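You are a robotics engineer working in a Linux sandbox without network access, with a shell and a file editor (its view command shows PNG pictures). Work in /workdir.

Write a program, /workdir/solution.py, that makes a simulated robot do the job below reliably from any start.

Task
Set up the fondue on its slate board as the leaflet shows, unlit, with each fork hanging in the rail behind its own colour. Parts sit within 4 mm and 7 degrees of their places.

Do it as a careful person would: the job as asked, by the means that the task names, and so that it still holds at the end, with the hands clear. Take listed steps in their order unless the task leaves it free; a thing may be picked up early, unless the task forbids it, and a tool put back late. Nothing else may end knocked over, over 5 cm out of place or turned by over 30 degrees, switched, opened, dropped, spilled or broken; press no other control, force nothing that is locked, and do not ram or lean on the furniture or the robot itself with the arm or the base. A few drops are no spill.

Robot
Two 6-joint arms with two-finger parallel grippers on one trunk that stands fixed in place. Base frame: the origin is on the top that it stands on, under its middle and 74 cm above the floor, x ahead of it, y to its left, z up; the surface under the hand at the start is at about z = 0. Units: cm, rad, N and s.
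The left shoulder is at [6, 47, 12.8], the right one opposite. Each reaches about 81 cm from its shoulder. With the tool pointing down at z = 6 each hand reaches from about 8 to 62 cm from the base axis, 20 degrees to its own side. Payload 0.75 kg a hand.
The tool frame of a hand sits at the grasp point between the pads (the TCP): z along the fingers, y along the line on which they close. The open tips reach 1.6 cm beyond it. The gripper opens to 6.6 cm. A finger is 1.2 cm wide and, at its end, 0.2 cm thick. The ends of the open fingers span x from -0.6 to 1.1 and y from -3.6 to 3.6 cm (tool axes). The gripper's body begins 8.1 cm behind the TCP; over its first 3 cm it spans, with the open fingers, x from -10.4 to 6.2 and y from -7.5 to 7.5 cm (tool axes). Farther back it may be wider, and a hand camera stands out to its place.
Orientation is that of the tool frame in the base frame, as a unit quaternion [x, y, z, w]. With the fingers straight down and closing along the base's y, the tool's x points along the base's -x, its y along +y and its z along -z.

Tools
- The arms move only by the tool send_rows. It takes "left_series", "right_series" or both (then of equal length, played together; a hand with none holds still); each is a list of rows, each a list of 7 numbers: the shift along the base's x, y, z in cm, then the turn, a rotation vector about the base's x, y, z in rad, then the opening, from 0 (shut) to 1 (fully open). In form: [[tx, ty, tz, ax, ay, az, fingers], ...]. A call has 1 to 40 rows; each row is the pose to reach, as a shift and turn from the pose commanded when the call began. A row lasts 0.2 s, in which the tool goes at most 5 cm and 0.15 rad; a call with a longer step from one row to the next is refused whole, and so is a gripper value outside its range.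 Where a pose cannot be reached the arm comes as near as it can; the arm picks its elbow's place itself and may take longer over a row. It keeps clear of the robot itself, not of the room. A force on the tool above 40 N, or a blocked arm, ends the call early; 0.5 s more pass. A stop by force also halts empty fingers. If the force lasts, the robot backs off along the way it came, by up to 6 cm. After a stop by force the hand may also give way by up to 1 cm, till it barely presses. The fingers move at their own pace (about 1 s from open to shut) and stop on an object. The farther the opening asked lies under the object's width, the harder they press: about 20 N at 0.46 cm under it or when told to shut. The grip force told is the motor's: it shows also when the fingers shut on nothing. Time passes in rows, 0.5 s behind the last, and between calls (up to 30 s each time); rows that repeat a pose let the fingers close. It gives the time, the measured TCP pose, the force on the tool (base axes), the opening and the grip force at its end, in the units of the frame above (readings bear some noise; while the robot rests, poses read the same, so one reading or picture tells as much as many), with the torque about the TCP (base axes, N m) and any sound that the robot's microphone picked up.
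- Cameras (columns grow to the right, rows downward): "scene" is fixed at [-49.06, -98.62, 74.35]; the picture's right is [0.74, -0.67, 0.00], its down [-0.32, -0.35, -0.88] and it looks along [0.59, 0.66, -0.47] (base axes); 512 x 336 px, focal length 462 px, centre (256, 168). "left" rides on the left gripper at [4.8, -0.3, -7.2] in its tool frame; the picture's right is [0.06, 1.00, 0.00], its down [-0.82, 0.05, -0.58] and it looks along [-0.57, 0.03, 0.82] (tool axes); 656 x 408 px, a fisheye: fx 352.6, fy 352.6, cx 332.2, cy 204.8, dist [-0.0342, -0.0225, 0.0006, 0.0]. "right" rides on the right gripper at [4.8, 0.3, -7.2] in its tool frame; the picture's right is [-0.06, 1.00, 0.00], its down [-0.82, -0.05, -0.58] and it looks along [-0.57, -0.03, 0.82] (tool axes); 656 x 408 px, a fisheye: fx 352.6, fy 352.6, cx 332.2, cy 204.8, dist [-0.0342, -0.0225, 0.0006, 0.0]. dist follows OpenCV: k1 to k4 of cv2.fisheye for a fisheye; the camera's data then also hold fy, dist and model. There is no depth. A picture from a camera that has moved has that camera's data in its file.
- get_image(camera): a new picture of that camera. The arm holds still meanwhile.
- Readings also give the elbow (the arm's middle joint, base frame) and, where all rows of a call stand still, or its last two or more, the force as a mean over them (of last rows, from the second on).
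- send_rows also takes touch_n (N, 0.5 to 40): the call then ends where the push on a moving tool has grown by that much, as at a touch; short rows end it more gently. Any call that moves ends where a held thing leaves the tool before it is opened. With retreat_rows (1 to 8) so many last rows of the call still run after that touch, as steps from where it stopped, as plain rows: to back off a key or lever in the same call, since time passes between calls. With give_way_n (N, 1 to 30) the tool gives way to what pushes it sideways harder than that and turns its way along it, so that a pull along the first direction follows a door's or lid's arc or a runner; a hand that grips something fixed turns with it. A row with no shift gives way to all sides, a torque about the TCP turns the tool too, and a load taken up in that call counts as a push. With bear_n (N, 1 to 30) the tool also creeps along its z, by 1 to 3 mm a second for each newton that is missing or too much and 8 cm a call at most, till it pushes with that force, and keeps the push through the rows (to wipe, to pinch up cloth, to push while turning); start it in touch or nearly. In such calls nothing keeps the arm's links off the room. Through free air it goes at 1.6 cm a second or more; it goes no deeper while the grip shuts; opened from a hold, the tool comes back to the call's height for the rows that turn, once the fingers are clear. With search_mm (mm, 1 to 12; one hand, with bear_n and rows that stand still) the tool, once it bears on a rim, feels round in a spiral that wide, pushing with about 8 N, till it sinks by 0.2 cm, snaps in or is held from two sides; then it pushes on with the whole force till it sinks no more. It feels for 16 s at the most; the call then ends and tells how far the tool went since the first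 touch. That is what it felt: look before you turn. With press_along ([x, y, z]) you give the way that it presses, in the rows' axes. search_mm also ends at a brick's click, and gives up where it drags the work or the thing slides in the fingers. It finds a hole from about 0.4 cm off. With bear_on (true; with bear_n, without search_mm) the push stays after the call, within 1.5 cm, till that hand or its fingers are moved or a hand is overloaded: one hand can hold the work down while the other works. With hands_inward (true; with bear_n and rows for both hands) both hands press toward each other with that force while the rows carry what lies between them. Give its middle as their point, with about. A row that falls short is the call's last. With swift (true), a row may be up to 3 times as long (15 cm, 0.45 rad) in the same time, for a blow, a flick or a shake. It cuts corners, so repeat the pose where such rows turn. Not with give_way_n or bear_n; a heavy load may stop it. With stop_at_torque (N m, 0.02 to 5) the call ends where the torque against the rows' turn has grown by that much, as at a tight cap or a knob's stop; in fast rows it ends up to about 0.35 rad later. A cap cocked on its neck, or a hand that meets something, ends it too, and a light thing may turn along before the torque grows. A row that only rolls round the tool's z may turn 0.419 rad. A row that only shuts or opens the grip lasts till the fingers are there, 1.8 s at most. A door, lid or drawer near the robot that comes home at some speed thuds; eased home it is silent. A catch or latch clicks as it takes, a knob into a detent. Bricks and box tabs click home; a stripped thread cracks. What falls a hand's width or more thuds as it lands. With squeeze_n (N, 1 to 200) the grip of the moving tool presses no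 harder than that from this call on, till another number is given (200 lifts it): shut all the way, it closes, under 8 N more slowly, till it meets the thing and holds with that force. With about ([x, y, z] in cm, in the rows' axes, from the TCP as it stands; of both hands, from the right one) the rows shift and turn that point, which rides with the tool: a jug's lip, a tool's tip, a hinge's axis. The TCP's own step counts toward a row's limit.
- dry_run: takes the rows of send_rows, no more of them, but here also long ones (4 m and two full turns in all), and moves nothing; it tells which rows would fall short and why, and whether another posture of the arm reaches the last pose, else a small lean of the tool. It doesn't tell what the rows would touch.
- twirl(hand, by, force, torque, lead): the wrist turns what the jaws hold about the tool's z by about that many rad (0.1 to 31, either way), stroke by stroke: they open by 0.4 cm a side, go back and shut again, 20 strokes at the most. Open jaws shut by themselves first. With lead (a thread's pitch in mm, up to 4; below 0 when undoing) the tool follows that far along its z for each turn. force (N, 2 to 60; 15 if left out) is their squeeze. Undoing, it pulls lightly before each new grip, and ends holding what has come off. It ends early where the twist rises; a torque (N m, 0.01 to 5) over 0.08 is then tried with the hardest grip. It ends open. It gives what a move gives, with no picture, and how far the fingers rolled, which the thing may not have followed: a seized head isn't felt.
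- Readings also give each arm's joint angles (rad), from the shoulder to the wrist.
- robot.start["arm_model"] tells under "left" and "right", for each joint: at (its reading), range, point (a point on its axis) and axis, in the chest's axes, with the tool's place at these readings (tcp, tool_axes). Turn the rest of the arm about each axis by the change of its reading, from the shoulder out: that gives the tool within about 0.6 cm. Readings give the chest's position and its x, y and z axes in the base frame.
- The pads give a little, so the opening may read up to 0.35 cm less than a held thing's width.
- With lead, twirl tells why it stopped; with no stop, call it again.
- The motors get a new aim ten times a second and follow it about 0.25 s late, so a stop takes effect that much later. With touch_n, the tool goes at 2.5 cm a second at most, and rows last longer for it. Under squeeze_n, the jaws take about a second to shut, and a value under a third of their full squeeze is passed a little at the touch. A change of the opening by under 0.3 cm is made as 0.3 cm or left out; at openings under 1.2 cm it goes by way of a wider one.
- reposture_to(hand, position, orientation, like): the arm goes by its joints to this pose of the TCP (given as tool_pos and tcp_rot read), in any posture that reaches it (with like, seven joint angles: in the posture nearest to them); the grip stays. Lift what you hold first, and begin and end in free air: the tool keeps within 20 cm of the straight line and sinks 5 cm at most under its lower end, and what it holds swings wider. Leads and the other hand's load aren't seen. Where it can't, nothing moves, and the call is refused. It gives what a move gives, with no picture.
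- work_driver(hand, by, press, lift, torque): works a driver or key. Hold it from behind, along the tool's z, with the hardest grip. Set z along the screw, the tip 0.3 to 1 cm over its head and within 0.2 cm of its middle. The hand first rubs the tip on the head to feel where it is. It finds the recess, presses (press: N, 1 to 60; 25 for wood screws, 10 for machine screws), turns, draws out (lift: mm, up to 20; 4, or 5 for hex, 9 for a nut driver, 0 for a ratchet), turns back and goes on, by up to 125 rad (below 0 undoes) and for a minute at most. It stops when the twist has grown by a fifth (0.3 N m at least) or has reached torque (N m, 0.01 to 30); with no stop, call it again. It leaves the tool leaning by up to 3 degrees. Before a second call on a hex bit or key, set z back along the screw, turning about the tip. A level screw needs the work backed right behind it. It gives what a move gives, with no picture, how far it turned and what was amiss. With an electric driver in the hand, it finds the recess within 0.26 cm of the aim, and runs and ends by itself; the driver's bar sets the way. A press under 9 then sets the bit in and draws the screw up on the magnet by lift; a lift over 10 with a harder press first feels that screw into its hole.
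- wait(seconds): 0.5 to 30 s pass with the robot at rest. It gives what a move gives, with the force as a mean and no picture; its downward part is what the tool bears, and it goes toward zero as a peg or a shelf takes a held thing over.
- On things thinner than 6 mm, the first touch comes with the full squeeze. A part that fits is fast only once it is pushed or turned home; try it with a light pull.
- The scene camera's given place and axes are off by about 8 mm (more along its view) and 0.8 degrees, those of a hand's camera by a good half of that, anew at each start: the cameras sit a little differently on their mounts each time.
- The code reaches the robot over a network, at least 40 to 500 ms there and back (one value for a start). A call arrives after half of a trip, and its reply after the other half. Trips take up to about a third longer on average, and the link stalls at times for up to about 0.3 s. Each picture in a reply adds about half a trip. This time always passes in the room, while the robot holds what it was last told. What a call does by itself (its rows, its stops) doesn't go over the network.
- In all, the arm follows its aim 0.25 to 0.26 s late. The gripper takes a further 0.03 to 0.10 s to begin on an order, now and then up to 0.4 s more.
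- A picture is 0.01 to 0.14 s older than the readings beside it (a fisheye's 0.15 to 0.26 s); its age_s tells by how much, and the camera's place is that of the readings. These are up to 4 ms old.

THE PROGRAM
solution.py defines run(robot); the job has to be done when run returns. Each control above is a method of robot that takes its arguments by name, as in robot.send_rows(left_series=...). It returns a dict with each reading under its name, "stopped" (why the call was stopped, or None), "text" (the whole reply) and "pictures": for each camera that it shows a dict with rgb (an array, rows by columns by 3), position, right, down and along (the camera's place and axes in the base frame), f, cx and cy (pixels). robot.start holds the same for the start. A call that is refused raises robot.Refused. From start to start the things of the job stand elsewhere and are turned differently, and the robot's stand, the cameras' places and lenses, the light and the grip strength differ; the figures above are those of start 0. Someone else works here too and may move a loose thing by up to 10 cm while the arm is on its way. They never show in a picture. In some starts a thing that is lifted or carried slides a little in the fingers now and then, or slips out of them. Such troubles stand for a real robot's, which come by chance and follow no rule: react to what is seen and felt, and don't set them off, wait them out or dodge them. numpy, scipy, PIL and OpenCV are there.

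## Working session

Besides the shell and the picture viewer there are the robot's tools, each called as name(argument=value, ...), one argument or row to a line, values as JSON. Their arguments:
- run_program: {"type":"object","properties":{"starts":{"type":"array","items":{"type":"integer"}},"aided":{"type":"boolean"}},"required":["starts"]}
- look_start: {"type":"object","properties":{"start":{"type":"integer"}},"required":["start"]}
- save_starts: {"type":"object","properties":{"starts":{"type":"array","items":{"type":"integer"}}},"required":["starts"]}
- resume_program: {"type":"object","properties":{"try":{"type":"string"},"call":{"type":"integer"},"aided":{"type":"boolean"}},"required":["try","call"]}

Start 0 reads:
t: 0.0
left_tool_pos: [28.13, 6.09, 27.51]
left_tcp_rot: [0.002, 1.0, 0.007, -0.005]
left_wrist_force: [0.1, -1.0, 2.0]
left_torque: [0.02, 0.05, -0.01]
left_grip_width: 6.6
left_grip_force: 0.1
left_joint angles: [1.073, 0.466, 0.0, 0.747, 0.003, 1.946, 1.068]
left_elbow: [14.89, 30.49, 36.9]
right_tool_pos: [30.13, -18.26, 26.7]
right_tcp_rot: [-0.004, 1.0, -0.002, -0.006]
right_wrist_force: [0.4, 0.9, -0.1]
right_torque: [0.0, 0.0, -0.02]
right_grip_width: 6.6
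right_grip_force: 0.0
right_joint angles: [0.869, 0.072, 0.0, 1.353, 0.005, 1.73, 0.862]
right_elbow: [11.2, -40.79, 42.31]
chest position: [0.01, 0.02, 12.8]
chest axes: [[1.0, 0.0004, 0.0], [-0.0004, 1.0, 0.0], [0.0, 0.0, 1.0]]
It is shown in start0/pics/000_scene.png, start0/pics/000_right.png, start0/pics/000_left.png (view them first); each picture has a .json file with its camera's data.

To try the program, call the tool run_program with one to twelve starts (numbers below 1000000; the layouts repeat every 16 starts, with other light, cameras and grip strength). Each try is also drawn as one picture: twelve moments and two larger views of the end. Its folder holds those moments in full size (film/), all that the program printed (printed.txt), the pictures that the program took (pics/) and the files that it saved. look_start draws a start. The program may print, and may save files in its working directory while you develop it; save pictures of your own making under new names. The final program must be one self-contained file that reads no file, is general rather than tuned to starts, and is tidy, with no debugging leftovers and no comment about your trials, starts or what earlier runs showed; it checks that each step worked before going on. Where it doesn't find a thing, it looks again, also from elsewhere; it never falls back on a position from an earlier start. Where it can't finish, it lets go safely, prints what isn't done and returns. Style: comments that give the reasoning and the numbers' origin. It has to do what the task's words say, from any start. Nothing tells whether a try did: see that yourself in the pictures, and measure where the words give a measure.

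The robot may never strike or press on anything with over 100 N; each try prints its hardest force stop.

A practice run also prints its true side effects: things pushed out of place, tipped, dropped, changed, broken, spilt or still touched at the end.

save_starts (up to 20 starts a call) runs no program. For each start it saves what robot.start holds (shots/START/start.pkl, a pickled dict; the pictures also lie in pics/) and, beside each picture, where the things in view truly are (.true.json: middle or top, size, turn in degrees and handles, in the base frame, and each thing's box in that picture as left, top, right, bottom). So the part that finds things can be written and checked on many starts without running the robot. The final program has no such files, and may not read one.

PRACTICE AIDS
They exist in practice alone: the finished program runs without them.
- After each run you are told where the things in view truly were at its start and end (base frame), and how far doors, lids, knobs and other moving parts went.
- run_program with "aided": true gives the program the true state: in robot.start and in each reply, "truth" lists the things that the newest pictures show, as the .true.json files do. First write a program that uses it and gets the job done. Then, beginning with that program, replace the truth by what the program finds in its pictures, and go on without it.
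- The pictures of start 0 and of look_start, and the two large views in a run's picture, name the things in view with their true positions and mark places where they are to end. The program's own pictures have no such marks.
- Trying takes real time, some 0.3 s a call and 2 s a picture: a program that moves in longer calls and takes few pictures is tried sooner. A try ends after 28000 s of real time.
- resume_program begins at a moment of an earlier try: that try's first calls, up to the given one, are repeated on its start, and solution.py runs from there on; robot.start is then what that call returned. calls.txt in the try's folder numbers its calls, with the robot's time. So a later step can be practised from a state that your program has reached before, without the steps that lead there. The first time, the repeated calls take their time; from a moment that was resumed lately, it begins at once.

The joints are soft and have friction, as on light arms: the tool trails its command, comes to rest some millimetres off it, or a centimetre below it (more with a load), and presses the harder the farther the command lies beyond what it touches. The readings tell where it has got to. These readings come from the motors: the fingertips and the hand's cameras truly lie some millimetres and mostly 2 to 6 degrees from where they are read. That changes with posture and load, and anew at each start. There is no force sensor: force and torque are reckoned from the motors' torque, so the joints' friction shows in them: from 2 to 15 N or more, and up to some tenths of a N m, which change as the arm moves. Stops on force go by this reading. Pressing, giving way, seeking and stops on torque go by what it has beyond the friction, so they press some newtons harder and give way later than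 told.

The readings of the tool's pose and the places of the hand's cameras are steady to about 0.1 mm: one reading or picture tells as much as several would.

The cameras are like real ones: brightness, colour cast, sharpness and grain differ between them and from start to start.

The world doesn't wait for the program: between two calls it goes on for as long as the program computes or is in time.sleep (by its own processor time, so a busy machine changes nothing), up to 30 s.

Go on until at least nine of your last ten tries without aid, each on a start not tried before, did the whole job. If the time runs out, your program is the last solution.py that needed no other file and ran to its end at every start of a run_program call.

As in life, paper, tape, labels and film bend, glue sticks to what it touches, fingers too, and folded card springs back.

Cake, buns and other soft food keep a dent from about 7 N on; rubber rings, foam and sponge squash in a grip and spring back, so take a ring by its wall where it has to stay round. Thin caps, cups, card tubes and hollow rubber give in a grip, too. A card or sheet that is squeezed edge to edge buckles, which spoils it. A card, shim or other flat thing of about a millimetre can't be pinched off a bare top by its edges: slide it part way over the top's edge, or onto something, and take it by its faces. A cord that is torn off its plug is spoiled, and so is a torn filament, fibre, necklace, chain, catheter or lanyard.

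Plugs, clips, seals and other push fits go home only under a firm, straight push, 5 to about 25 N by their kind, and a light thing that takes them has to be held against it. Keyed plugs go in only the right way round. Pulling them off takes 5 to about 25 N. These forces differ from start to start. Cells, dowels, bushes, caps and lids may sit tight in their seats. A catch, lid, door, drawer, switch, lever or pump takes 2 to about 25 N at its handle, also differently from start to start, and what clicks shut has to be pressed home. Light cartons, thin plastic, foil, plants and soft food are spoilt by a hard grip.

```bash
cd /workdir; ls -laR . | head -50; cat start0/pics/*.json; nproc; free -g; python3 -c "import cv2,scipy,numpy;print(cv2.__version__,scipy.__version__,numpy.__version__)"
```

```text
.:
total 16
drwxr-xr-x  4 agent agent 4096 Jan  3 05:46 .
drwxr-xr-x 22 root  root  4096 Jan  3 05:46 ..
drwxr-xr-x  2 agent agent 4096 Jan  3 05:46 pics
drwxr-xr-x  3 agent agent 4096 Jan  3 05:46 start0

./pics:
total 8
drwxr-xr-x 2 agent agent 4096 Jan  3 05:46 .
drwxr-xr-x 4 agent agent 4096 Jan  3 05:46 ..

./start0:
total 12
drwxr-xr-x 3 agent agent 4096 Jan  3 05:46 .
drwxr-xr-x 4 agent agent 4096 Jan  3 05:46 ..
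drwxr-xr-x 2 agent agent 4096 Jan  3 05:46 pics

./start0/pics:
total 1108
drwxr-xr-x 2 agent agent   4096 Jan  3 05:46 .
drwxr-xr-x 3 agent agent   4096 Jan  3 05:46 ..
-rw-r--r-- 1 agent agent    266 Jan  1  1970 000_left.json
-rw-r--r-- 1 agent agent 418527 Jan  1  1970 000_left.png
-rw-r--r-- 1 agent agent    270 Jan  1  1970 000_right.json
-rw-r--r-- 1 agent agent 379449 Jan  1  1970 000_right.png
-rw-r--r-- 1 agent agent    196 Jan  1  1970 000_scene.json
-rw-r--r-- 1 agent agent 310037 Jan  1  1970 000_scene.png
{"position": [23.36, 5.89, 34.8], "right": [-0.0552, 0.9984, 0.0145], "down": [0.8222, 0.0371, 0.568], "along": [0.5665, 0.0433, -0.8229], "f": 352.6, "cx": 332.2, "cy": 204.8, "fy": 352.6, "dist": [-0.0342, -0.0225, 0.0006, 0.0], "model": "fisheye", "age_s": 0.217}{"position": [25.47, -17.98, 33.86], "right": [0.0515, 0.9986, -0.0061], "down": [0.8235, -0.0389, 0.566], "along": [0.565, -0.0342, -0.8244], "f": 352.6, "cx": 332.2, "cy": 204.8, "fy": 352.6, "dist": [-0.0342, -0.0225, 0.0006, 0.0], "model": "fisheye", "age_s": 0.222}{"position": [-49.06, -98.62, 74.35], "right": [0.7438, -0.6684, 0.0], "down": [-0.3155, -0.3511, -0.8816], "along": [0.5892, 0.6558, -0.472], "f": 461.6, "cx": 256.0, "cy": 168.0, "age_s": 0.089}2
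               total        used        free      shared  buff/cache   available
Mem:               3           0           3           0           0           3
Swap:              0           0           0
4.12.0 1.16.1 2.3.5
```

View /workdir/start0/pics/000_scene.png

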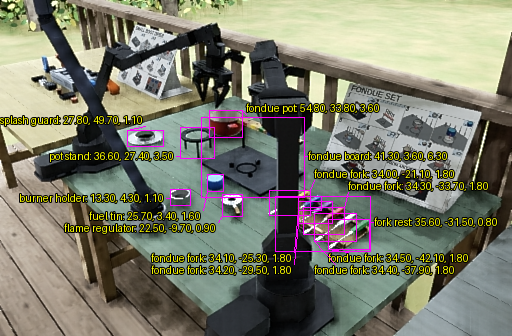

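View /workdir/start0/pics/000_right.png

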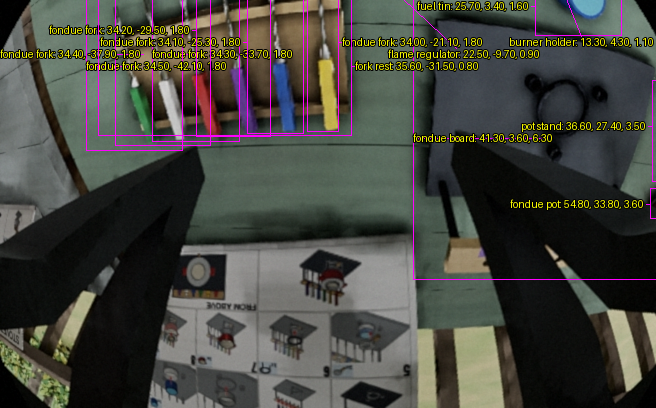

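View /workdir/start0/pics/000_left.png

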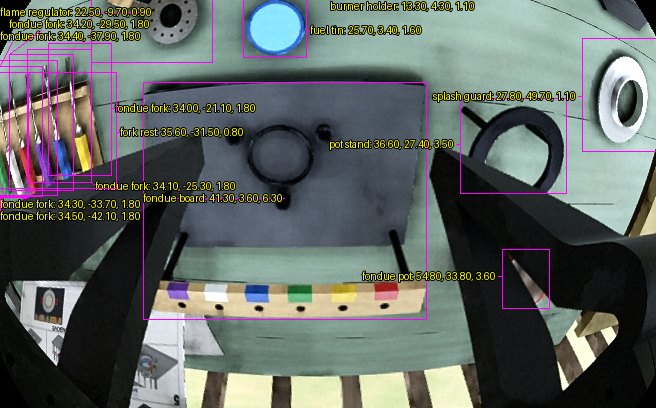

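save_starts(
  starts=[0,1,2,3,4,5,6,7,8,9,10,11,12,13,14,15],
)

```text
shots/0: start.pkl, pics/000_scene.true.json, pics/000_right.true.json, pics/000_left.true.json
shots/1: start.pkl, pics/000_scene.true.json, pics/000_right.true.json, pics/000_left.true.json
shots/2: start.pkl, pics/000_scene.true.json, pics/000_right.true.json, pics/000_left.true.json
shots/3: start.pkl, pics/000_scene.true.json, pics/000_right.true.json, pics/000_left.true.json
shots/4: start.pkl, pics/000_scene.true.json, pics/000_right.true.json, pics/000_left.true.json
shots/5: start.pkl, pics/000_scene.true.json, pics/000_right.true.json, pics/000_left.true.json
shots/6: start.pkl, pics/000_scene.true.json, pics/000_right.true.json, pics/000_left.true.json
shots/7: start.pkl, pics/000_scene.true.json, pics/000_right.true.json, pics/000_left.true.json
shots/8: start.pkl, pics/000_scene.true.json, pics/000_right.true.json, pics/000_left.true.json
shots/9: start.pkl, pics/000_scene.true.json, pics/000_right.true.json, pics/000_left.true.json
shots/10: start.pkl, pics/000_scene.true.json, pics/000_right.true.json, pics/000_left.true.json
shots/11: start.pkl, pics/000_scene.true.json, pics/000_right.true.json, pics/000_left.true.json
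shots/12: start.pkl, pics/000_scene.true.json, pics/000_right.true.json, pics/000_left.true.json
shots/13: start.pkl, pics/000_scene.true.json, pics/000_right.true.json, pics/000_left.true.json
shots/14: start.pkl, pics/000_scene.true.json, pics/000_right.true.json, pics/000_left.true.json
shots/15: start.pkl, pics/000_scene.true.json, pics/000_right.true.json, pics/000_left.true.json
```

look_start(
  start=1,
)

```text
t: 0.0
left_tool_pos: [28.25, 5.8, 26.69]
left_tcp_rot: [0.002, 1.0, 0.008, -0.003]
left_wrist_force: [-0.5, -0.4, -0.3]
left_torque: [0.06, 0.05, -0.02]
left_grip_width: 6.6
left_grip_force: 0.1
left_joint angles: [1.077, 0.466, 0.0, 0.773, 0.0, 1.918, 1.07]
left_elbow: [14.9, 30.51, 36.88]
right_tool_pos: [38.71, -26.58, 22.74]
right_tcp_rot: [-0.004, 1.0, -0.005, -0.007]
right_wrist_force: [-0.5, 1.0, -0.4]
right_torque: [-0.05, 0.03, 0.01]
right_grip_width: 6.6
right_grip_force: 0.1
right_joint angles: [0.559, 0.098, 0.0, 1.45, 0.0, 1.609, 0.55]
right_elbow: [13.5, -42.3, 42.1]
chest position: [0.01, 0.01, 12.8]
chest axes: [[1.0, 0.0004, 0.0], [-0.0004, 1.0, 0.0], [0.0, 0.0, 1.0]]
pictures: runs/002_start1/pics/000_scene.png, runs/002_start1/pics/000_right.png, runs/002_start1/pics/000_left.png
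```

```bash
cd /workdir; ls shots/0 shots/0/pics; cat shots/0/pics/000_scene.true.json; echo; python3 -c "
import pickle
d=pickle.load(open('shots/0/start.pkl','rb'))
for k,v in d.items():
    if k=='pictures':
        for c,p in v.items():
            print(c,{a:(b if a!='rgb' else b.shape) for a,b in p.items()})
    else: print(k,v)
"
```

```text
shots/0:
pics
start.pkl

shots/0/pics:
000_left.json
000_left.png
000_left.true.json
000_right.json
000_right.png
000_right.true.json
000_scene.json
000_scene.png
000_scene.true.json
{"time_s": 0.0, "things": [{"name": "fondue board", "centre": [41.3, 3.6, 6.3], "size": [29.0, 20.0, 12.6], "yaw": -89.0, "tilt": 0, "foot_top_z": [0.0, 12.6], "box": [201, 117, 304, 197]}, {"name": "burner holder", "centre": [13.3, 4.3, 1.1], "size": [5.9, 5.9, 2.2], "yaw": -38.0, "tilt": 0, "foot_top_z": [0.0, 2.2], "box": [170, 189, 190, 205]}, {"name": "fuel tin", "centre": [25.7, 3.4, 1.6], "size": [5.2, 5.2, 3.2], "yaw": 113.0, "tilt": 0, "foot_top_z": [0.0, 3.2], "box": [207, 174, 223, 191]}, {"name": "flame regulator", "centre": [22.5, -9.7, 0.9], "size": [11.2, 5.9, 1.7], "yaw": -116.0, "tilt": 0, "foot_top_z": [0.0, 1.7], "box": [222, 194, 242, 216]}, {"name": "pot stand", "centre": [36.6, 27.4, 3.5], "size": [11.8, 11.8, 7.0], "yaw": -95.0, "tilt": 0, "foot_top_z": [0.0, 7.0], "box": [180, 127, 214, 158]}, {"name": "fondue pot", "centre": [54.8, 33.8, 3.6], "size": [17.6, 12.7, 7.1], "yaw": -109.0, "tilt": 0, "foot_top_z": [0.0, 7.1], "box": [209, 110, 242, 137]}, {"name": "splash guard", "centre": [27.8, 49.7, 1.1], "size": [13.2, 13.2, 2.2], "yaw": 148.0, "tilt": 0, "foot_top_z": [0.0, 2.2], "box": [127, 130, 163, 146]}, {"name": "fondue fork", "centre": [34.3, -33.7, 1.8], "size": [1.2, 1.2, 17.0], "yaw": -89.0, "tilt": 90, "foot_top_z":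 [1.2, 2.4], "box": [303, 207, 344, 234]}, {"name": "fondue fork", "centre": [34.0, -21.1, 1.8], "size": [1.2, 1.2, 17.0], "yaw": -89.0, "tilt": 90, "foot_top_z": [1.2, 2.4], "box": [269, 190, 310, 215]}, {"name": "fondue fork", "centre": [34.5, -42.1, 1.8], "size": [1.2, 1.2, 17.0], "yaw": -89.0, "tilt": 90, "foot_top_z": [1.2, 2.4], "box": [328, 219, 369, 249]}, {"name": "fondue fork", "centre": [34.1, -25.3, 1.8], "size": [1.2, 1.2, 17.0], "yaw": -89.0, "tilt": 90, "foot_top_z": [1.2, 2.4], "box": [298, 196, 321, 210]}, {"name": "fondue fork", "centre": [34.4, -37.9, 1.8], "size": [1.2, 1.2, 17.0], "yaw": -89.0, "tilt": 90, "foot_top_z": [1.2, 2.4], "box": [314, 213, 356, 241]}, {"name": "fondue fork", "centre": [34.2, -29.5, 1.8], "size": [1.2, 1.2, 17.0], "yaw": -89.0, "tilt": 90, "foot_top_z": [1.2, 2.4], "box": [298, 201, 332, 223]}, {"name": "fork rest", "centre": [35.6, -31.5, 0.8], "size": [24.4, 12.4, 1.6], "yaw": -89.0, "tilt": 0, "foot_top_z": [0.0, 1.6], "box": [275, 196, 370, 251]}]}
stopped None
text t: 0.0
left_tool_pos: [28.13, 6.09, 27.51]
left_tcp_rot: [0.002, 1.0, 0.007, -0.005]
left_wrist_force: [0.1, -1.0, 2.0]
left_torque: [0.02, 0.05, -0.01]
left_grip_width: 6.6
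left_grip_force: 0.1
left_joint angles: [1.073, 0.466, 0.0, 0.747, 0.003, 1.946, 1.068]
left_elbow: [14.89, 30.49, 36.9]
right_tool_pos: [30.13, -18.26, 26.7]
right_tcp_rot: [-0.004, 1.0, -0.002, -0.006]
right_wrist_force: [0.4, 0.9, -0.1]
right_torque: [0.0, 0.0, -0.02]
right_grip_width: 6.6
right_grip_force: 0.0
right_joint angles: [0.869, 0.072, 0.0, 1.353, 0.005, 1.73, 0.862]
right_elbow: [11.2, -40.79, 42.31]
chest position: [0.01, 0.02, 12.8]
chest axes: [[1.0, 0.0004, 0.0], [-0.0004, 1.0, 0.0], [0.0, 0.0, 1.0]]
t 0.0
left_tool_pos [28.13, 6.09, 27.51]
left_tcp_rot [0.002, 1.0, 0.007, -0.005]
left_wrist_force [0.1, -1.0, 2.0]
left_torque [0.02, 0.05, -0.01]
left_grip_width 6.6
left_grip_force 0.1
left_joint angles [1.073, 0.466, 0.0, 0.747, 0.003, 1.946, 1.068]
left_elbow [14.89, 30.49, 36.9]
right_tool_pos [30.13, -18.26, 26.7]
right_tcp_rot [-0.004, 1.0, -0.002, -0.006]
right_wrist_force [0.4, 0.9, -0.1]
right_torque [0.0, 0.0, -0.02]
right_grip_width 6.6
right_grip_force 0.0
right_joint angles [0.869, 0.072, 0.0, 1.353, 0.005, 1.73, 0.862]
right_elbow [11.2, -40.79, 42.31]
chest position [0.01, 0.02, 12.8]
chest axes [[1.0, 0.0004, 0.0], [-0.0004, 1.0, 0.0], [0.0, 0.0, 1.0]]
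scene {'position': array([-49.06, -98.62,  74.35]), 'right': array([ 0.7438, -0.6684,  0.    ]), 'down': array([-0.3155, -0.3511, -0.8816]), 'along': array([ 0.5892,  0.6558, -0.472 ]), 'f': 461.6, 'cx': 256.0, 'cy': 168.0, 'age_s': 0.089, 'rgb': (336, 512, 3)}
right {'position': array([ 25.47, -17.98,  33.86]), 'right': array([ 0.0515,  0.9986, -0.0061]), 'down': array([ 0.8235, -0.0389,  0.566 ]), 'along': array([ 0.565 , -0.0342, -0.8244]), 'f': 352.6, 'cx': 332.2, 'cy': 204.8, 'fy': 352.6, 'dist': array([-0.0342, -0.0225,  0.0006,  0.    ]), 'model': 'fisheye', 'age_s': 0.222, 'rgb': (408, 656, 3)}
left {'position': array([23.36,  5.89, 34.8 ]), 'right': array([-0.0552,  0.9984,  0.0145]), 'down': array([0.8222, 0.0371, 0.568 ]), 'along': array([ 0.5665,  0.0433, -0.8229]), 'f': 352.6, 'cx': 332.2, 'cy': 204.8, 'fy': 352.6, 'dist': array([-0.0342, -0.0225,  0.0006,  0.    ]), 'model': 'fisheye', 'age_s': 0.217, 'rgb': (408, 656, 3)}
arm_model {'left': {'at': [1.07355, 0.46513, 0.0, 0.74665, 0.00297, 1.94657, 1.06814], 'range': [[-3.05433, 3.05433], [-1.81514, 1.22173], [0.0, 0.0], [0.03491, 3.10669], [-3.05433, 3.05433], [-1.8326, 2.19911], [-3.05433, 3.05433]], 'point': [[6.0, 47.0, -4.8], [6.0, 47.0, 0.0], [6.0, 47.0, 0.0], [14.96, 30.49, 24.14], [23.89, 14.04, 31.17], [28.36, 5.81, 34.68], [28.25, 5.95, 24.21]], 'axis': [[0.0, 0.0, -1.0], [0.8789, 0.477, 0.0], [0.0, 0.0, 0.0], [0.8789, 0.477, 0.0], [-0.4467, 0.8229, -0.3512], [0.8794, 0.4761, -0.0028], [0.0105, -0.0135, 0.9999]], 'slides': [False, False, False, False, False, False, False], 'tcp': [28.16, 6.08, 14.71], 'tool_axes': [[-0.9999, 0.0057, 0.0098], [0.0058, 0.9999, 0.0135], [-0.0097, 0.0135, -0.9999]]}, 'right': {'at': [0.86935, 0.07121, 0.0, 1.3535, 0.00611, 1.72962, 0.86237], 'range': [[-3.05433, 3.05433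], [-1.81514, 1.22173], [0.0, 0.0], [0.03491, 3.10669], [-3.05433, 3.05433], [-1.8326, 2.19911], [-3.05433, 3.05433]], 'point': [[6.0, -47.0, -4.8], [6.0, -47.0, 0.0], [6.0, -47.0, 0.0], [11.21, -40.83, 29.5], [23.98, -25.72, 32.41], [30.37, -18.16, 33.87], [30.23, -18.22, 23.4]], 'axis': [[0.0, 0.0, 1.0], [-0.7639, 0.6454, 0.0], [0.0, 0.0, 0.0], [-0.7639, 0.6454, 0.0], [0.6385, 0.7557, 0.1456], [-0.7644, 0.6447, 0.006], [-0.0128, -0.0058, -0.9999]], 'slides': [False, False, False, False, False, False, False], 'tcp': [30.12, -18.27, 13.9], 'tool_axes': [[-0.9999, -0.007, 0.012], [-0.0071, 1.0, -0.0057], [-0.012, -0.0058, -0.9999]]}}
```

View /workdir/runs/002_start1/pics/000_scene.png

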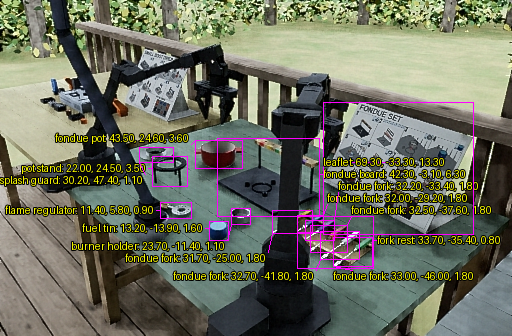

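```bash
cd /workdir; cat > tab.py <<'E'
import json,pickle,glob
for s in range(16):
    th={}
    for c in ['scene','left','right']:
        for t in json.load(open(f'shots/{s}/pics/000_{c}.true.json'))['things']:
            th[(t['name'],tuple(t['centre']))]=t
    d=pickle.load(open(f'shots/{s}/start.pkl','rb'))
    print('---',s,d['left_tool_pos'],d['right_tool_pos'],d['pictures']['scene']['position'], d['chest position'])
    forks=[]
    for (n,c),t in sorted(th.items()):
        if n=='fondue fork': forks.append((c[:2],t['yaw'])); continue
        print('  ',n[:12],c,t['size'],t['yaw'],t['tilt'],{k:v for k,v in t.items() if k not in('name','centre','size','yaw','tilt','foot_top_z','box')} or '')
    print('   forks',forks[0],forks[-1],len(forks))
E
python3 tab.py
```

```text
--- 0 [28.13, 6.09, 27.51] [30.13, -18.26, 26.7] [-49.06 -98.62  74.35] [0.01, 0.02, 12.8]
   burner holde (13.3, 4.3, 1.1) [5.9, 5.9, 2.2] -38.0 0 
   flame regula (22.5, -9.7, 0.9) [11.2, 5.9, 1.7] -116.0 0 
   fondue board (41.3, 3.6, 6.3) [29.0, 20.0, 12.6] -89.0 0 
   fondue pot (54.8, 33.8, 3.6) [17.6, 12.7, 7.1] -109.0 0 
   fork rest (35.6, -31.5, 0.8) [24.4, 12.4, 1.6] -89.0 0 
   fuel tin (25.7, 3.4, 1.6) [5.2, 5.2, 3.2] 113.0 0 
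   pot stand (36.6, 27.4, 3.5) [11.8, 11.8, 7.0] -95.0 0 
   splash guard (27.8, 49.7, 1.1) [13.2, 13.2, 2.2] 148.0 0 
   forks ((34.0, -21.1), -89.0) ((34.5, -42.1), -89.0) 6
--- 1 [28.25, 5.8, 26.69] [38.71, -26.58, 22.74] [ -53.75 -102.36   72.38] [0.01, 0.01, 12.8]
   burner holde (23.7, -11.4, 1.1) [5.9, 5.9, 2.2] 31.0 0 
   flame regula (11.4, 5.8, 0.9) [11.2, 5.9, 1.7] 110.0 0 
   fondue board (42.3, -3.1, 6.3) [29.0, 20.0, 12.6] -92.0 0 
   fondue pot (43.5, 24.6, 3.6) [17.6, 12.7, 7.1] 143.0 0 
   fork rest (33.7, -35.4, 0.8) [24.4, 12.4, 1.6] -87.0 0 
   fuel tin (13.2, -13.9, 1.6) [5.2, 5.2, 3.2] 177.0 0 
   leaflet (69.3, -33.3, 13.3) [42.0, 19.3, 26.5] -96.0 0 
   pot stand (22.0, 24.5, 3.5) [11.8, 11.8, 7.0] 67.0 0 
   splash guard (30.2, 47.4, 1.1) [13.2, 13.2, 2.2] -4.0 0 
   forks ((31.7, -25.0), -87.0) ((33.0, -46.0), -87.0) 6
--- 2 [35.06, 3.83, 22.74] [30.29, -18.14, 26.77] [-4.000e-02 -9.849e+01  4.069e+01] [0.02, -0.01, 12.81]
   burner holde (34.4, 19.1, 1.1) [5.9, 5.9, 2.2] -102.0 0 
   flame regula (23.5, -9.4, 0.9) [11.2, 5.9, 1.7] -25.0 0 
   fondue board (48.4, -1.3, 6.3) [29.0, 20.0, 12.6] -2.0 0 
   fondue pot (47.9, 31.5, 3.6) [17.6, 12.7, 7.1] -176.0 0 
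   fork rest (28.7, -35.3, 0.8) [24.4, 12.4, 1.6] -68.0 0 
   fuel tin (17.4, 8.6, 1.6) [5.2, 5.2, 3.2] -6.0 0 
   leaflet (60.9, -39.1, 13.3) [42.0, 19.3, 26.5] -82.0 0 
   pot stand (18.4, 23.1, 3.5) [11.8, 11.8, 7.0] 166.0 0 
   splash guard (27.5, 41.3, 1.1) [13.2, 13.2, 2.2] -133.0 0 
   forks ((23.5, -26.1), -68.0) ((31.5, -45.6), -68.0) 6
--- 3 [33.9, 9.51, 26.39] [35.66, -21.62, 22.76] [-74.75  88.66  47.98] [0.02, 0.01, 12.79]
   burner holde (32.3, 22.3, 1.1) [5.9, 5.9, 2.2] 112.0 0 
   flame regula (15.5, -2.5, 0.9) [11.2, 5.9, 1.7] -112.0 0 
   fondue board (36.2, 0.8, 6.3) [29.0, 20.0, 12.6] -95.0 0 
   fondue pot (53.5, 31.0, 3.6) [17.6, 12.7, 7.1] 46.0 0 
   fork rest (38.2, -30.8, 0.8) [24.4, 12.4, 1.6] -90.0 0 
   fuel tin (12.9, 11.4, 1.6) [5.2, 5.2, 3.2] -114.0 0 
   leaflet (65.0, -31.6, 13.3) [42.0, 19.3, 26.5] -86.0 0 
   pot stand (10.2, 27.4, 3.5) [11.8, 11.8, 7.0] -143.0 0 
   splash guard (29.9, 42.5, 1.1) [13.2, 13.2, 2.2] 99.0 0 
   forks ((36.9, -41.3), -90.0) ((36.9, -20.3), -90.0) 6
--- 4 [28.78, 1.05, 22.61] [36.92, -46.36, 25.03] [  18.12 -104.15   49.33] [-0.0, 0.0, 12.78]
   burner holde (19.6, -1.9, 1.1) [5.9, 5.9, 2.2] -173.0 0 
   flame regula (18.7, -22.6, 0.9) [11.2, 5.9, 1.7] -68.0 0 
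   fondue board (41.5, -10.5, 6.3) [29.0, 20.0, 12.6] -91.0 0 
   fondue pot (53.6, 22.5, 3.6) [17.6, 12.7, 7.1] 152.0 0 
   fork rest (42.2, -44.1, 0.8) [24.4, 12.4, 1.6] -73.0 0 
   fuel tin (18.5, 11.6, 1.6) [5.2, 5.2, 3.2] -99.0 0 
   leaflet (67.3, -36.4, 13.3) [42.0, 19.3, 26.5] -90.0 0 
   pot stand (29.5, 13.5, 3.5) [11.8, 11.8, 7.0] -85.0 0 
   splash guard (23.4, 29.8, 1.1) [13.2, 13.2, 2.2] -12.0 0 
   forks ((37.9, -34.4), -73.0) ((43.9, -54.5), -73.0) 6
--- 5 [31.09, 16.71, 22.77] [27.33, -9.03, 26.87] [-60.17  72.64  52.89] [0.0, 0.01, 12.8]
   burner holde (14.9, 8.8, 1.1) [5.9, 5.9, 2.2] 106.0 0 
   flame regula (12.9, -7.9, 0.9) [11.2, 5.9, 1.7] 171.0 0 
   fondue board (35.5, 5.5, 6.3) [29.0, 20.0, 12.6] -89.0 0 
   fondue pot (46.8, 36.8, 3.6) [17.6, 12.7, 7.1] -165.0 0 
   fork rest (39.0, -25.8, 0.8) [24.4, 12.4, 1.6] -91.0 0 
   fuel tin (17.5, 0.8, 1.6) [5.2, 5.2, 3.2] -178.0 0 
   leaflet (64.0, -27.8, 13.3) [42.0, 19.3, 26.5] -82.0 0 
   pot stand (8.6, 21.2, 3.5) [11.8, 11.8, 7.0] -101.0 0 
   splash guard (27.9, 56.6, 1.1) [13.2, 13.2, 2.2] 171.0 0 
   forks ((37.6, -36.3), -91.0) ((37.9, -15.3), -91.0) 6
--- 6 [34.59, 6.47, 22.62] [33.32, -25.24, 27.73] [ 26.49 -98.08  53.21] [-0.02, 0.01, 12.81]
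   burner holde (18.0, 10.2, 1.1) [5.9, 5.9, 2.2] -14.0 0 
   flame regula (23.7, -7.3, 0.9) [11.2, 5.9, 1.7] -88.0 0 
   fondue board (39.9, -3.5, 6.3) [29.0, 20.0, 12.6] -91.0 0 
   fondue pot (48.6, 26.1, 3.6) [17.6, 12.7, 7.1] -53.0 0 
   fork rest (29.0, -35.8, 0.8) [24.4, 12.4, 1.6] -71.0 0 
   fuel tin (14.7, -9.3, 1.6) [5.2, 5.2, 3.2] 145.0 0 
   leaflet (65.0, -34.7, 13.3) [42.0, 19.3, 26.5] -81.0 0 
   pot stand (29.5, 19.5, 3.5) [11.8, 11.8, 7.0] -91.0 0 
   splash guard (27.2, 44.5, 1.1) [13.2, 13.2, 2.2] 165.0 0 
   forks ((24.3, -26.4), -71.0) ((31.3, -46.2), -71.0) 6
--- 7 [32.47, 13.71, 22.67] [31.65, -15.44, 22.66] [ 12.46 -95.86  34.05] [-0.0, -0.02, 12.8]
   burner holde (13.9, 8.8, 1.1) [5.9, 5.9, 2.2] -151.0 0 
   flame regula (14.6, -3.1, 0.9) [11.2, 5.9, 1.7] 172.0 0 
   fondue board (37.5, 6.2, 6.3) [29.0, 20.0, 12.6] -90.0 0 
   fondue pot (48.5, 40.4, 3.6) [17.6, 12.7, 7.1] -62.0 0 
   fork rest (31.5, -24.1, 0.8) [24.4, 12.4, 1.6] -97.0 0 
   fuel tin (21.9, 18.2, 1.6) [5.2, 5.2, 3.2] 137.0 0 
   leaflet (54.1, -32.9, 13.3) [42.0, 19.3, 26.5] -88.0 0 
   pot stand (30.2, 34.2, 3.5) [11.8, 11.8, 7.0] -176.0 0 
   splash guard (27.5, 53.8, 1.1) [13.2, 13.2, 2.2] -74.0 0 
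   forks ((28.9, -34.4), -97.0) ((31.5, -13.5), -97.0) 6
--- 8 [34.98, 4.27, 22.71] [36.42, -28.55, 22.94] [  5.72  23.58 111.82] [-0.0, 0.01, 12.8]
   burner holde (35.0, 22.3, 1.1) [5.9, 5.9, 2.2] -3.0 0 
   flame regula (21.0, -25.6, 0.9) [11.2, 5.9, 1.7] -82.0 0 
   fondue board (51.8, 0.7, 6.3) [29.0, 20.0, 12.6] -9.0 0 
   fondue pot (54.9, 28.3, 3.6) [17.6, 12.7, 7.1] -71.0 0 
   fork rest (36.2, -36.7, 0.8) [24.4, 12.4, 1.6] -96.0 0 
   fuel tin (21.2, -4.1, 1.6) [5.2, 5.2, 3.2] 64.0 0 
   leaflet (58.7, -36.3, 13.3) [42.0, 19.3, 26.5] -98.0 0 
   pot stand (22.5, 20.0, 3.5) [11.8, 11.8, 7.0] -115.0 0 
   splash guard (28.5, 42.6, 1.1) [13.2, 13.2, 2.2] 41.0 0 
   forks ((33.8, -47.0), -96.0) ((36.1, -26.2), -96.0) 6
--- 9 [33.33, 11.42, 22.69] [31.93, -14.87, 22.72] [ 25.63 -94.26  38.27] [-0.0, -0.0, 12.79]
   burner holde (17.3, 12.9, 1.1) [5.9, 5.9, 2.2] 148.0 0 
   flame regula (23.1, 1.3, 0.9) [11.2, 5.9, 1.7] 139.0 0 
   fondue board (41.9, 5.3, 6.3) [29.0, 20.0, 12.6] -91.0 0 
   fondue pot (66.1, 22.1, 3.6) [17.6, 12.7, 7.1] 28.0 0 
   fork rest (27.2, -25.8, 0.8) [24.4, 12.4, 1.6] -112.0 0 
   fuel tin (14.7, 28.7, 1.6) [5.2, 5.2, 3.2] -1.0 0 
   leaflet (67.1, -21.0, 13.3) [42.0, 19.3, 26.5] -81.0 0 
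   pot stand (26.8, 28.0, 3.5) [11.8, 11.8, 7.0] -86.0 0 
   splash guard (38.6, 54.1, 1.1) [13.2, 13.2, 2.2] -180.0 0 
   forks ((22.0, -35.0), -112.0) ((30.0, -15.6), -112.0) 6
--- 10 [28.84, 0.61, 22.61] [28.73, -20.63, 31.52] [ 19.21 100.43  39.63] [-0.0, -0.01, 12.8]
   burner holde (18.5, 2.2, 1.1) [5.9, 5.9, 2.2] -172.0 0 
   flame regula (24.8, -15.9, 0.9) [11.2, 5.9, 1.7] -80.0 0 
   fondue board (41.9, -3.4, 6.3) [29.0, 20.0, 12.6] -91.0 0 
   fondue pot (54.3, 24.9, 3.6) [17.6, 12.7, 7.1] -28.0 0 
   fork rest (37.2, -37.3, 0.8) [24.4, 12.4, 1.6] -123.0 0 
   fuel tin (16.0, -10.0, 1.6) [5.2, 5.2, 3.2] 160.0 0 
   pot stand (22.5, 23.1, 3.5) [11.8, 11.8, 7.0] -178.0 0 
   splash guard (25.2, 44.7, 1.1) [13.2, 13.2, 2.2] -86.0 0 
   forks ((30.5, -45.5), -123.0) ((41.7, -27.8), -123.0) 6
--- 11 [33.44, 11.08, 22.62] [36.39, -20.18, 22.71] [-86.15  79.9   67.05] [-0.01, 0.01, 12.81]
   burner holde (13.5, 17.6, 1.1) [5.9, 5.9, 2.2] 117.0 0 
   flame regula (10.3, -15.6, 0.9) [11.2, 5.9, 1.7] -91.0 0 
   fondue board (37.2, 2.0, 6.3) [29.0, 20.0, 12.6] -92.0 0 
   fondue pot (46.1, 33.1, 3.6) [17.6, 12.7, 7.1] 156.0 0 
   fork rest (32.9, -29.8, 0.8) [24.4, 12.4, 1.6] -120.0 0 
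   fuel tin (17.1, -0.3, 1.6) [5.2, 5.2, 3.2] 174.0 0 
   leaflet (63.5, -21.1, 13.3) [42.0, 19.3, 26.5] -80.0 0 
   pot stand (21.9, 29.7, 3.5) [11.8, 11.8, 7.0] -96.0 0 
   splash guard (22.9, 50.9, 1.1) [13.2, 13.2, 2.2] -141.0 0 
   forks ((26.5, -38.3), -120.0) ((37.0, -20.1), -120.0) 6
--- 12 [39.7, 47.1, 30.57] [35.43, -42.52, 31.13] [-64.02 -93.43  70.96] [0.01, 0.01, 12.8]
   burner holde (14.3, -3.6, 1.1) [5.9, 5.9, 2.2] -102.0 0 
   flame regula (16.8, -23.3, 0.9) [11.2, 5.9, 1.7] -10.0 0 
   fondue board (36.9, -9.4, 6.3) [29.0, 20.0, 12.6] -91.0 0 
   fondue pot (43.1, 18.5, 3.6) [17.6, 12.7, 7.1] -1.0 0 
   fork rest (34.0, -41.4, 0.8) [24.4, 12.4, 1.6] -82.0 0 
   fuel tin (17.7, -13.5, 1.6) [5.2, 5.2, 3.2] 103.0 0 
   leaflet (64.4, -39.7, 13.3) [42.0, 19.3, 26.5] -102.0 0 
   pot stand (24.7, 14.4, 3.5) [11.8, 11.8, 7.0] -97.0 0 
   splash guard (33.0, 39.7, 1.1) [13.2, 13.2, 2.2] -42.0 0 
   forks ((31.3, -31.2), -82.0) ((34.2, -52.0), -82.0) 6
--- 13 [34.24, 8.24, 22.81] [35.43, -21.83, 22.86] [-28.12 -65.56  78.62] [0.0, -0.01, 12.8]
   burner holde (25.0, -3.7, 1.1) [5.9, 5.9, 2.2] -98.0 0 
   flame regula (14.2, 3.0, 0.9) [11.2, 5.9, 1.7] -110.0 0 
   fondue board (46.8, -1.2, 6.3) [29.0, 20.0, 12.6] -174.0 0 
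   fondue pot (52.9, 22.9, 3.6) [17.6, 12.7, 7.1] -65.0 0 
   fork rest (27.6, -30.8, 0.8) [24.4, 12.4, 1.6] -85.0 0 
   fuel tin (21.1, 18.6, 1.6) [5.2, 5.2, 3.2] 103.0 0 
   leaflet (57.3, -40.1, 13.3) [42.0, 19.3, 26.5] -90.0 0 
   pot stand (33.9, 21.9, 3.5) [11.8, 11.8, 7.0] 119.0 0 
   splash guard (28.2, 39.9, 1.1) [13.2, 13.2, 2.2] 103.0 0 
   forks ((25.3, -20.4), -85.0) ((27.3, -41.3), -85.0) 6
--- 14 [28.31, 5.19, 27.2] [35.67, -21.66, 22.76] [ -8.29 -95.33  50.91] [-0.01, -0.01, 12.81]
   burner holde (14.7, -12.8, 1.1) [5.9, 5.9, 2.2] 95.0 0 
   flame regula (16.0, -1.4, 0.9) [11.2, 5.9, 1.7] -109.0 0 
   fondue board (41.4, -1.5, 6.3) [29.0, 20.0, 12.6] -94.0 0 
   fondue pot (49.9, 29.4, 3.6) [17.6, 12.7, 7.1] 20.0 0 
   fork rest (30.5, -35.5, 0.8) [24.4, 12.4, 1.6] -106.0 0 
   fuel tin (25.6, -0.9, 1.6) [5.2, 5.2, 3.2] -95.0 0 
   leaflet (67.4, -35.3, 13.3) [42.0, 19.3, 26.5] -86.0 0 
   pot stand (18.2, 18.7, 3.5) [11.8, 11.8, 7.0] 27.0 0 
   splash guard (28.1, 41.1, 1.1) [13.2, 13.2, 2.2] -48.0 0 
   forks ((26.4, -45.3), -106.0) ((32.1, -25.1), -106.0) 6
--- 15 [33.69, 10.24, 22.78] [31.4, -16.16, 26.89] [ -77.28 -111.31   88.99] [0.0, 0.02, 12.79]
   burner holde (16.4, 11.1, 1.1) [5.9, 5.9, 2.2] 20.0 0 
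   flame regula (37.3, -13.0, 0.9) [11.2, 5.9, 1.7] 8.0 0 
   fondue board (44.0, 4.1, 6.3) [29.0, 20.0, 12.6] 177.0 0 
   fondue pot (47.8, 31.6, 3.6) [17.6, 12.7, 7.1] -151.0 0 
   fork rest (32.7, -31.2, 0.8) [24.4, 12.4, 1.6] -85.0 0 
   fuel tin (21.0, -0.3, 1.6) [5.2, 5.2, 3.2] 24.0 0 
   leaflet (58.9, -31.5, 13.3) [42.0, 19.3, 26.5] -98.0 0 
   pot stand (26.7, 25.0, 3.5) [11.8, 11.8, 7.0] -89.0 0 
   splash guard (26.9, 45.3, 1.1) [13.2, 13.2, 2.2] 72.0 0 
   forks ((30.5, -20.8), -85.0) ((32.3, -41.8), -85.0) 6
```

```bash
cd /workdir; mkdir -p tmp; python3 -c "
import pickle,numpy as np,cv2
ims=[pickle.load(open(f'shots/{s}/start.pkl','rb'))['pictures']['scene']['rgb'] for s in range(16)]
g=np.vstack([np.hstack(ims[i*4:i*4+4]) for i in range(4)])
cv2.imwrite('tmp/all_scene.png',g[...,::-1])
"
```

```text
(no output)
```

View /workdir/tmp/all_scene.png

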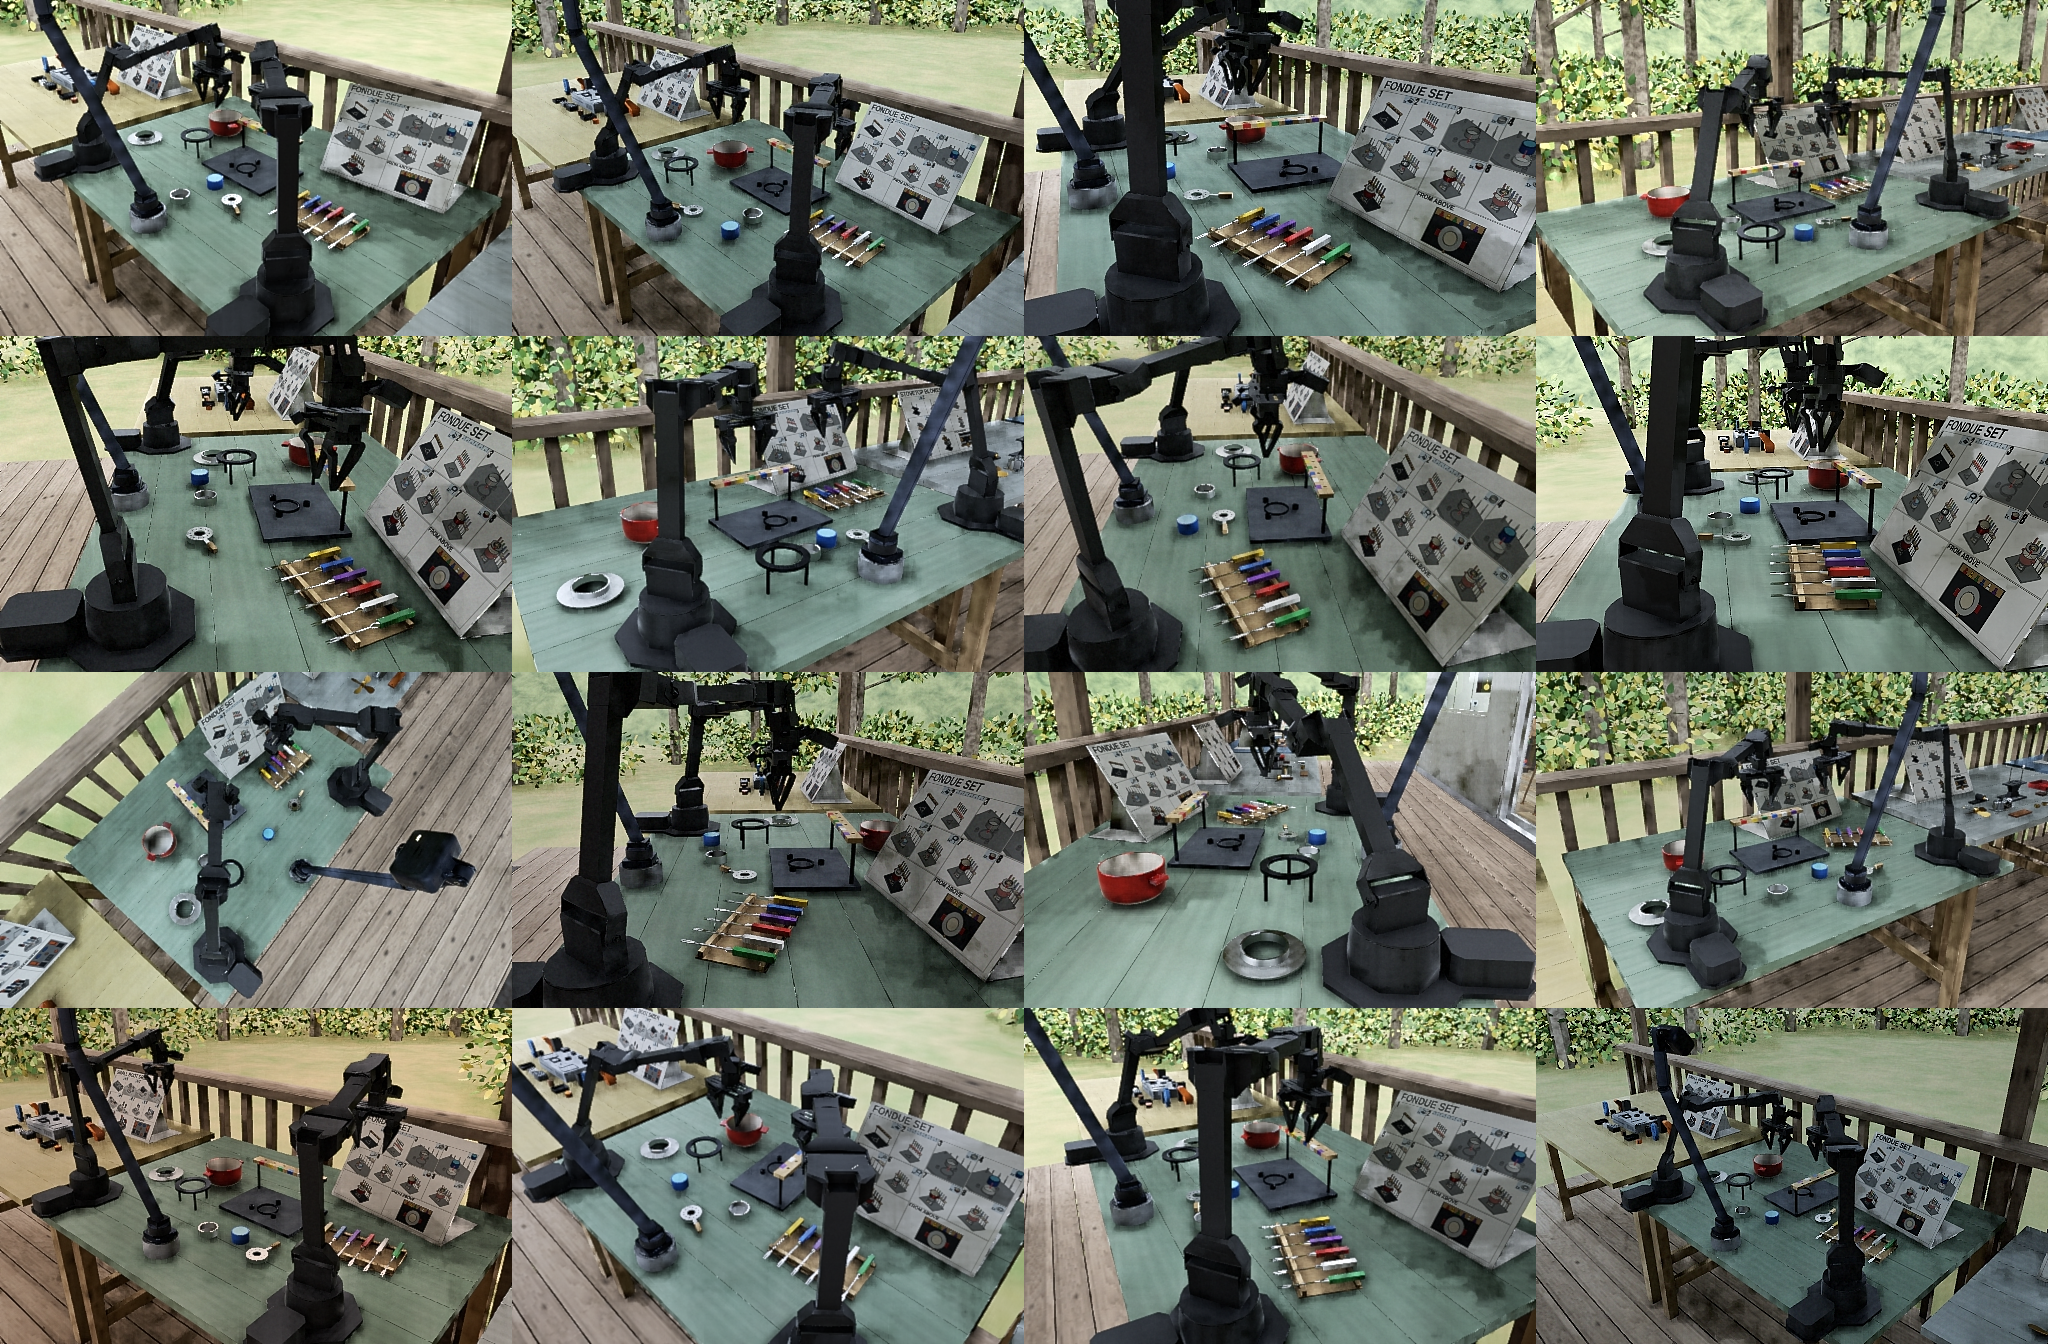

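```bash
cd /workdir; mkdir -p dev; cat > dev/base0.py <<'E'
import numpy as np, cv2, pickle, time
from scipy.spatial.transform import Rotation as Rot
DOWN=np.diag([-1.,1,-1])
def rz(a): return Rot.from_rotvec([0,0,a]).as_matrix()
def ry(a): return Rot.from_rotvec([0,a,0]).as_matrix()
def rx(a): return Rot.from_rotvec([a,0,0]).as_matrix()
LOG=[]
class Arm:
    def __init__(s,robot,h):
        s.r=robot;s.h=h;s.last=robot.start
        s.p,s.R=s.meas(); s.g=1.0
    def meas(s):
        return np.array(s.last[s.h+'_tool_pos'],float),Rot.from_quat(s.last[s.h+'_tcp_rot']).as_matrix()
    def go(s,p=None,R=None,g=None,step=4.0,hold=1,**kw):
        p=s.p if p is None else np.array(p,float); R=s.R if R is None else R
        if g is not None: s.g=g
        d=p-s.p; w=Rot.from_matrix(R@s.R.T).as_rotvec()
        n=int(max(1,np.ceil(np.linalg.norm(d)/step),np.ceil(np.linalg.norm(w)/0.14)))
        rows=[[*(d*k/n),*(w*k/n),s.g] for k in range(1,n+1)]
        rows+= [rows[-1]]*hold
        rows=[[float(x) for x in r] for r in rows]
        s.last=s.r.send_rows(**{s.h+'_series':rows},**kw)
        s.p,s.R=p,R
        pm,Rm=s.meas()
        print(s.h,'t',s.last['t'],'cmd',p.round(2),'err',(pm-p).round(2),np.degrees(Rot.from_matrix(Rm@R.T).as_rotvec()).round(1),'F',s.last[s.h+'_wrist_force'],'w',s.last[s.h+'_grip_width'],s.last[s.h+'_grip_force'],s.last['stopped'])
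        return s.last
    def pic(s,tag='',cam=None):
        r=s.r.get_image(camera=cam or s.h)
        LOG.append((tag,cam or s.h,r)); return r
def dump():
    pickle.dump(LOG,open('log.pkl','wb'))
E
cat dev/base0.py - > solution.py <<'E'
def run(robot):
    a=Arm(robot,'right')
    a.go([30,-33,26])
    print(a.last['text'], a.last.keys(), a.last['pictures'].keys())
    a.go([34,-33,24],ry(-0.5)@DOWN); r=a.pic(); print(r['text'],r.keys())
    for z,x in((24,45),(16,42),(9,39)):
        for y in (-47,-37.5,-28,-19):
            a.go([x,y,z],ry(-0.6)@DOWN,hold=3); a.pic()
    a.go([30,-33,26],DOWN)
    dump()
E
```

```text
(no output)
```

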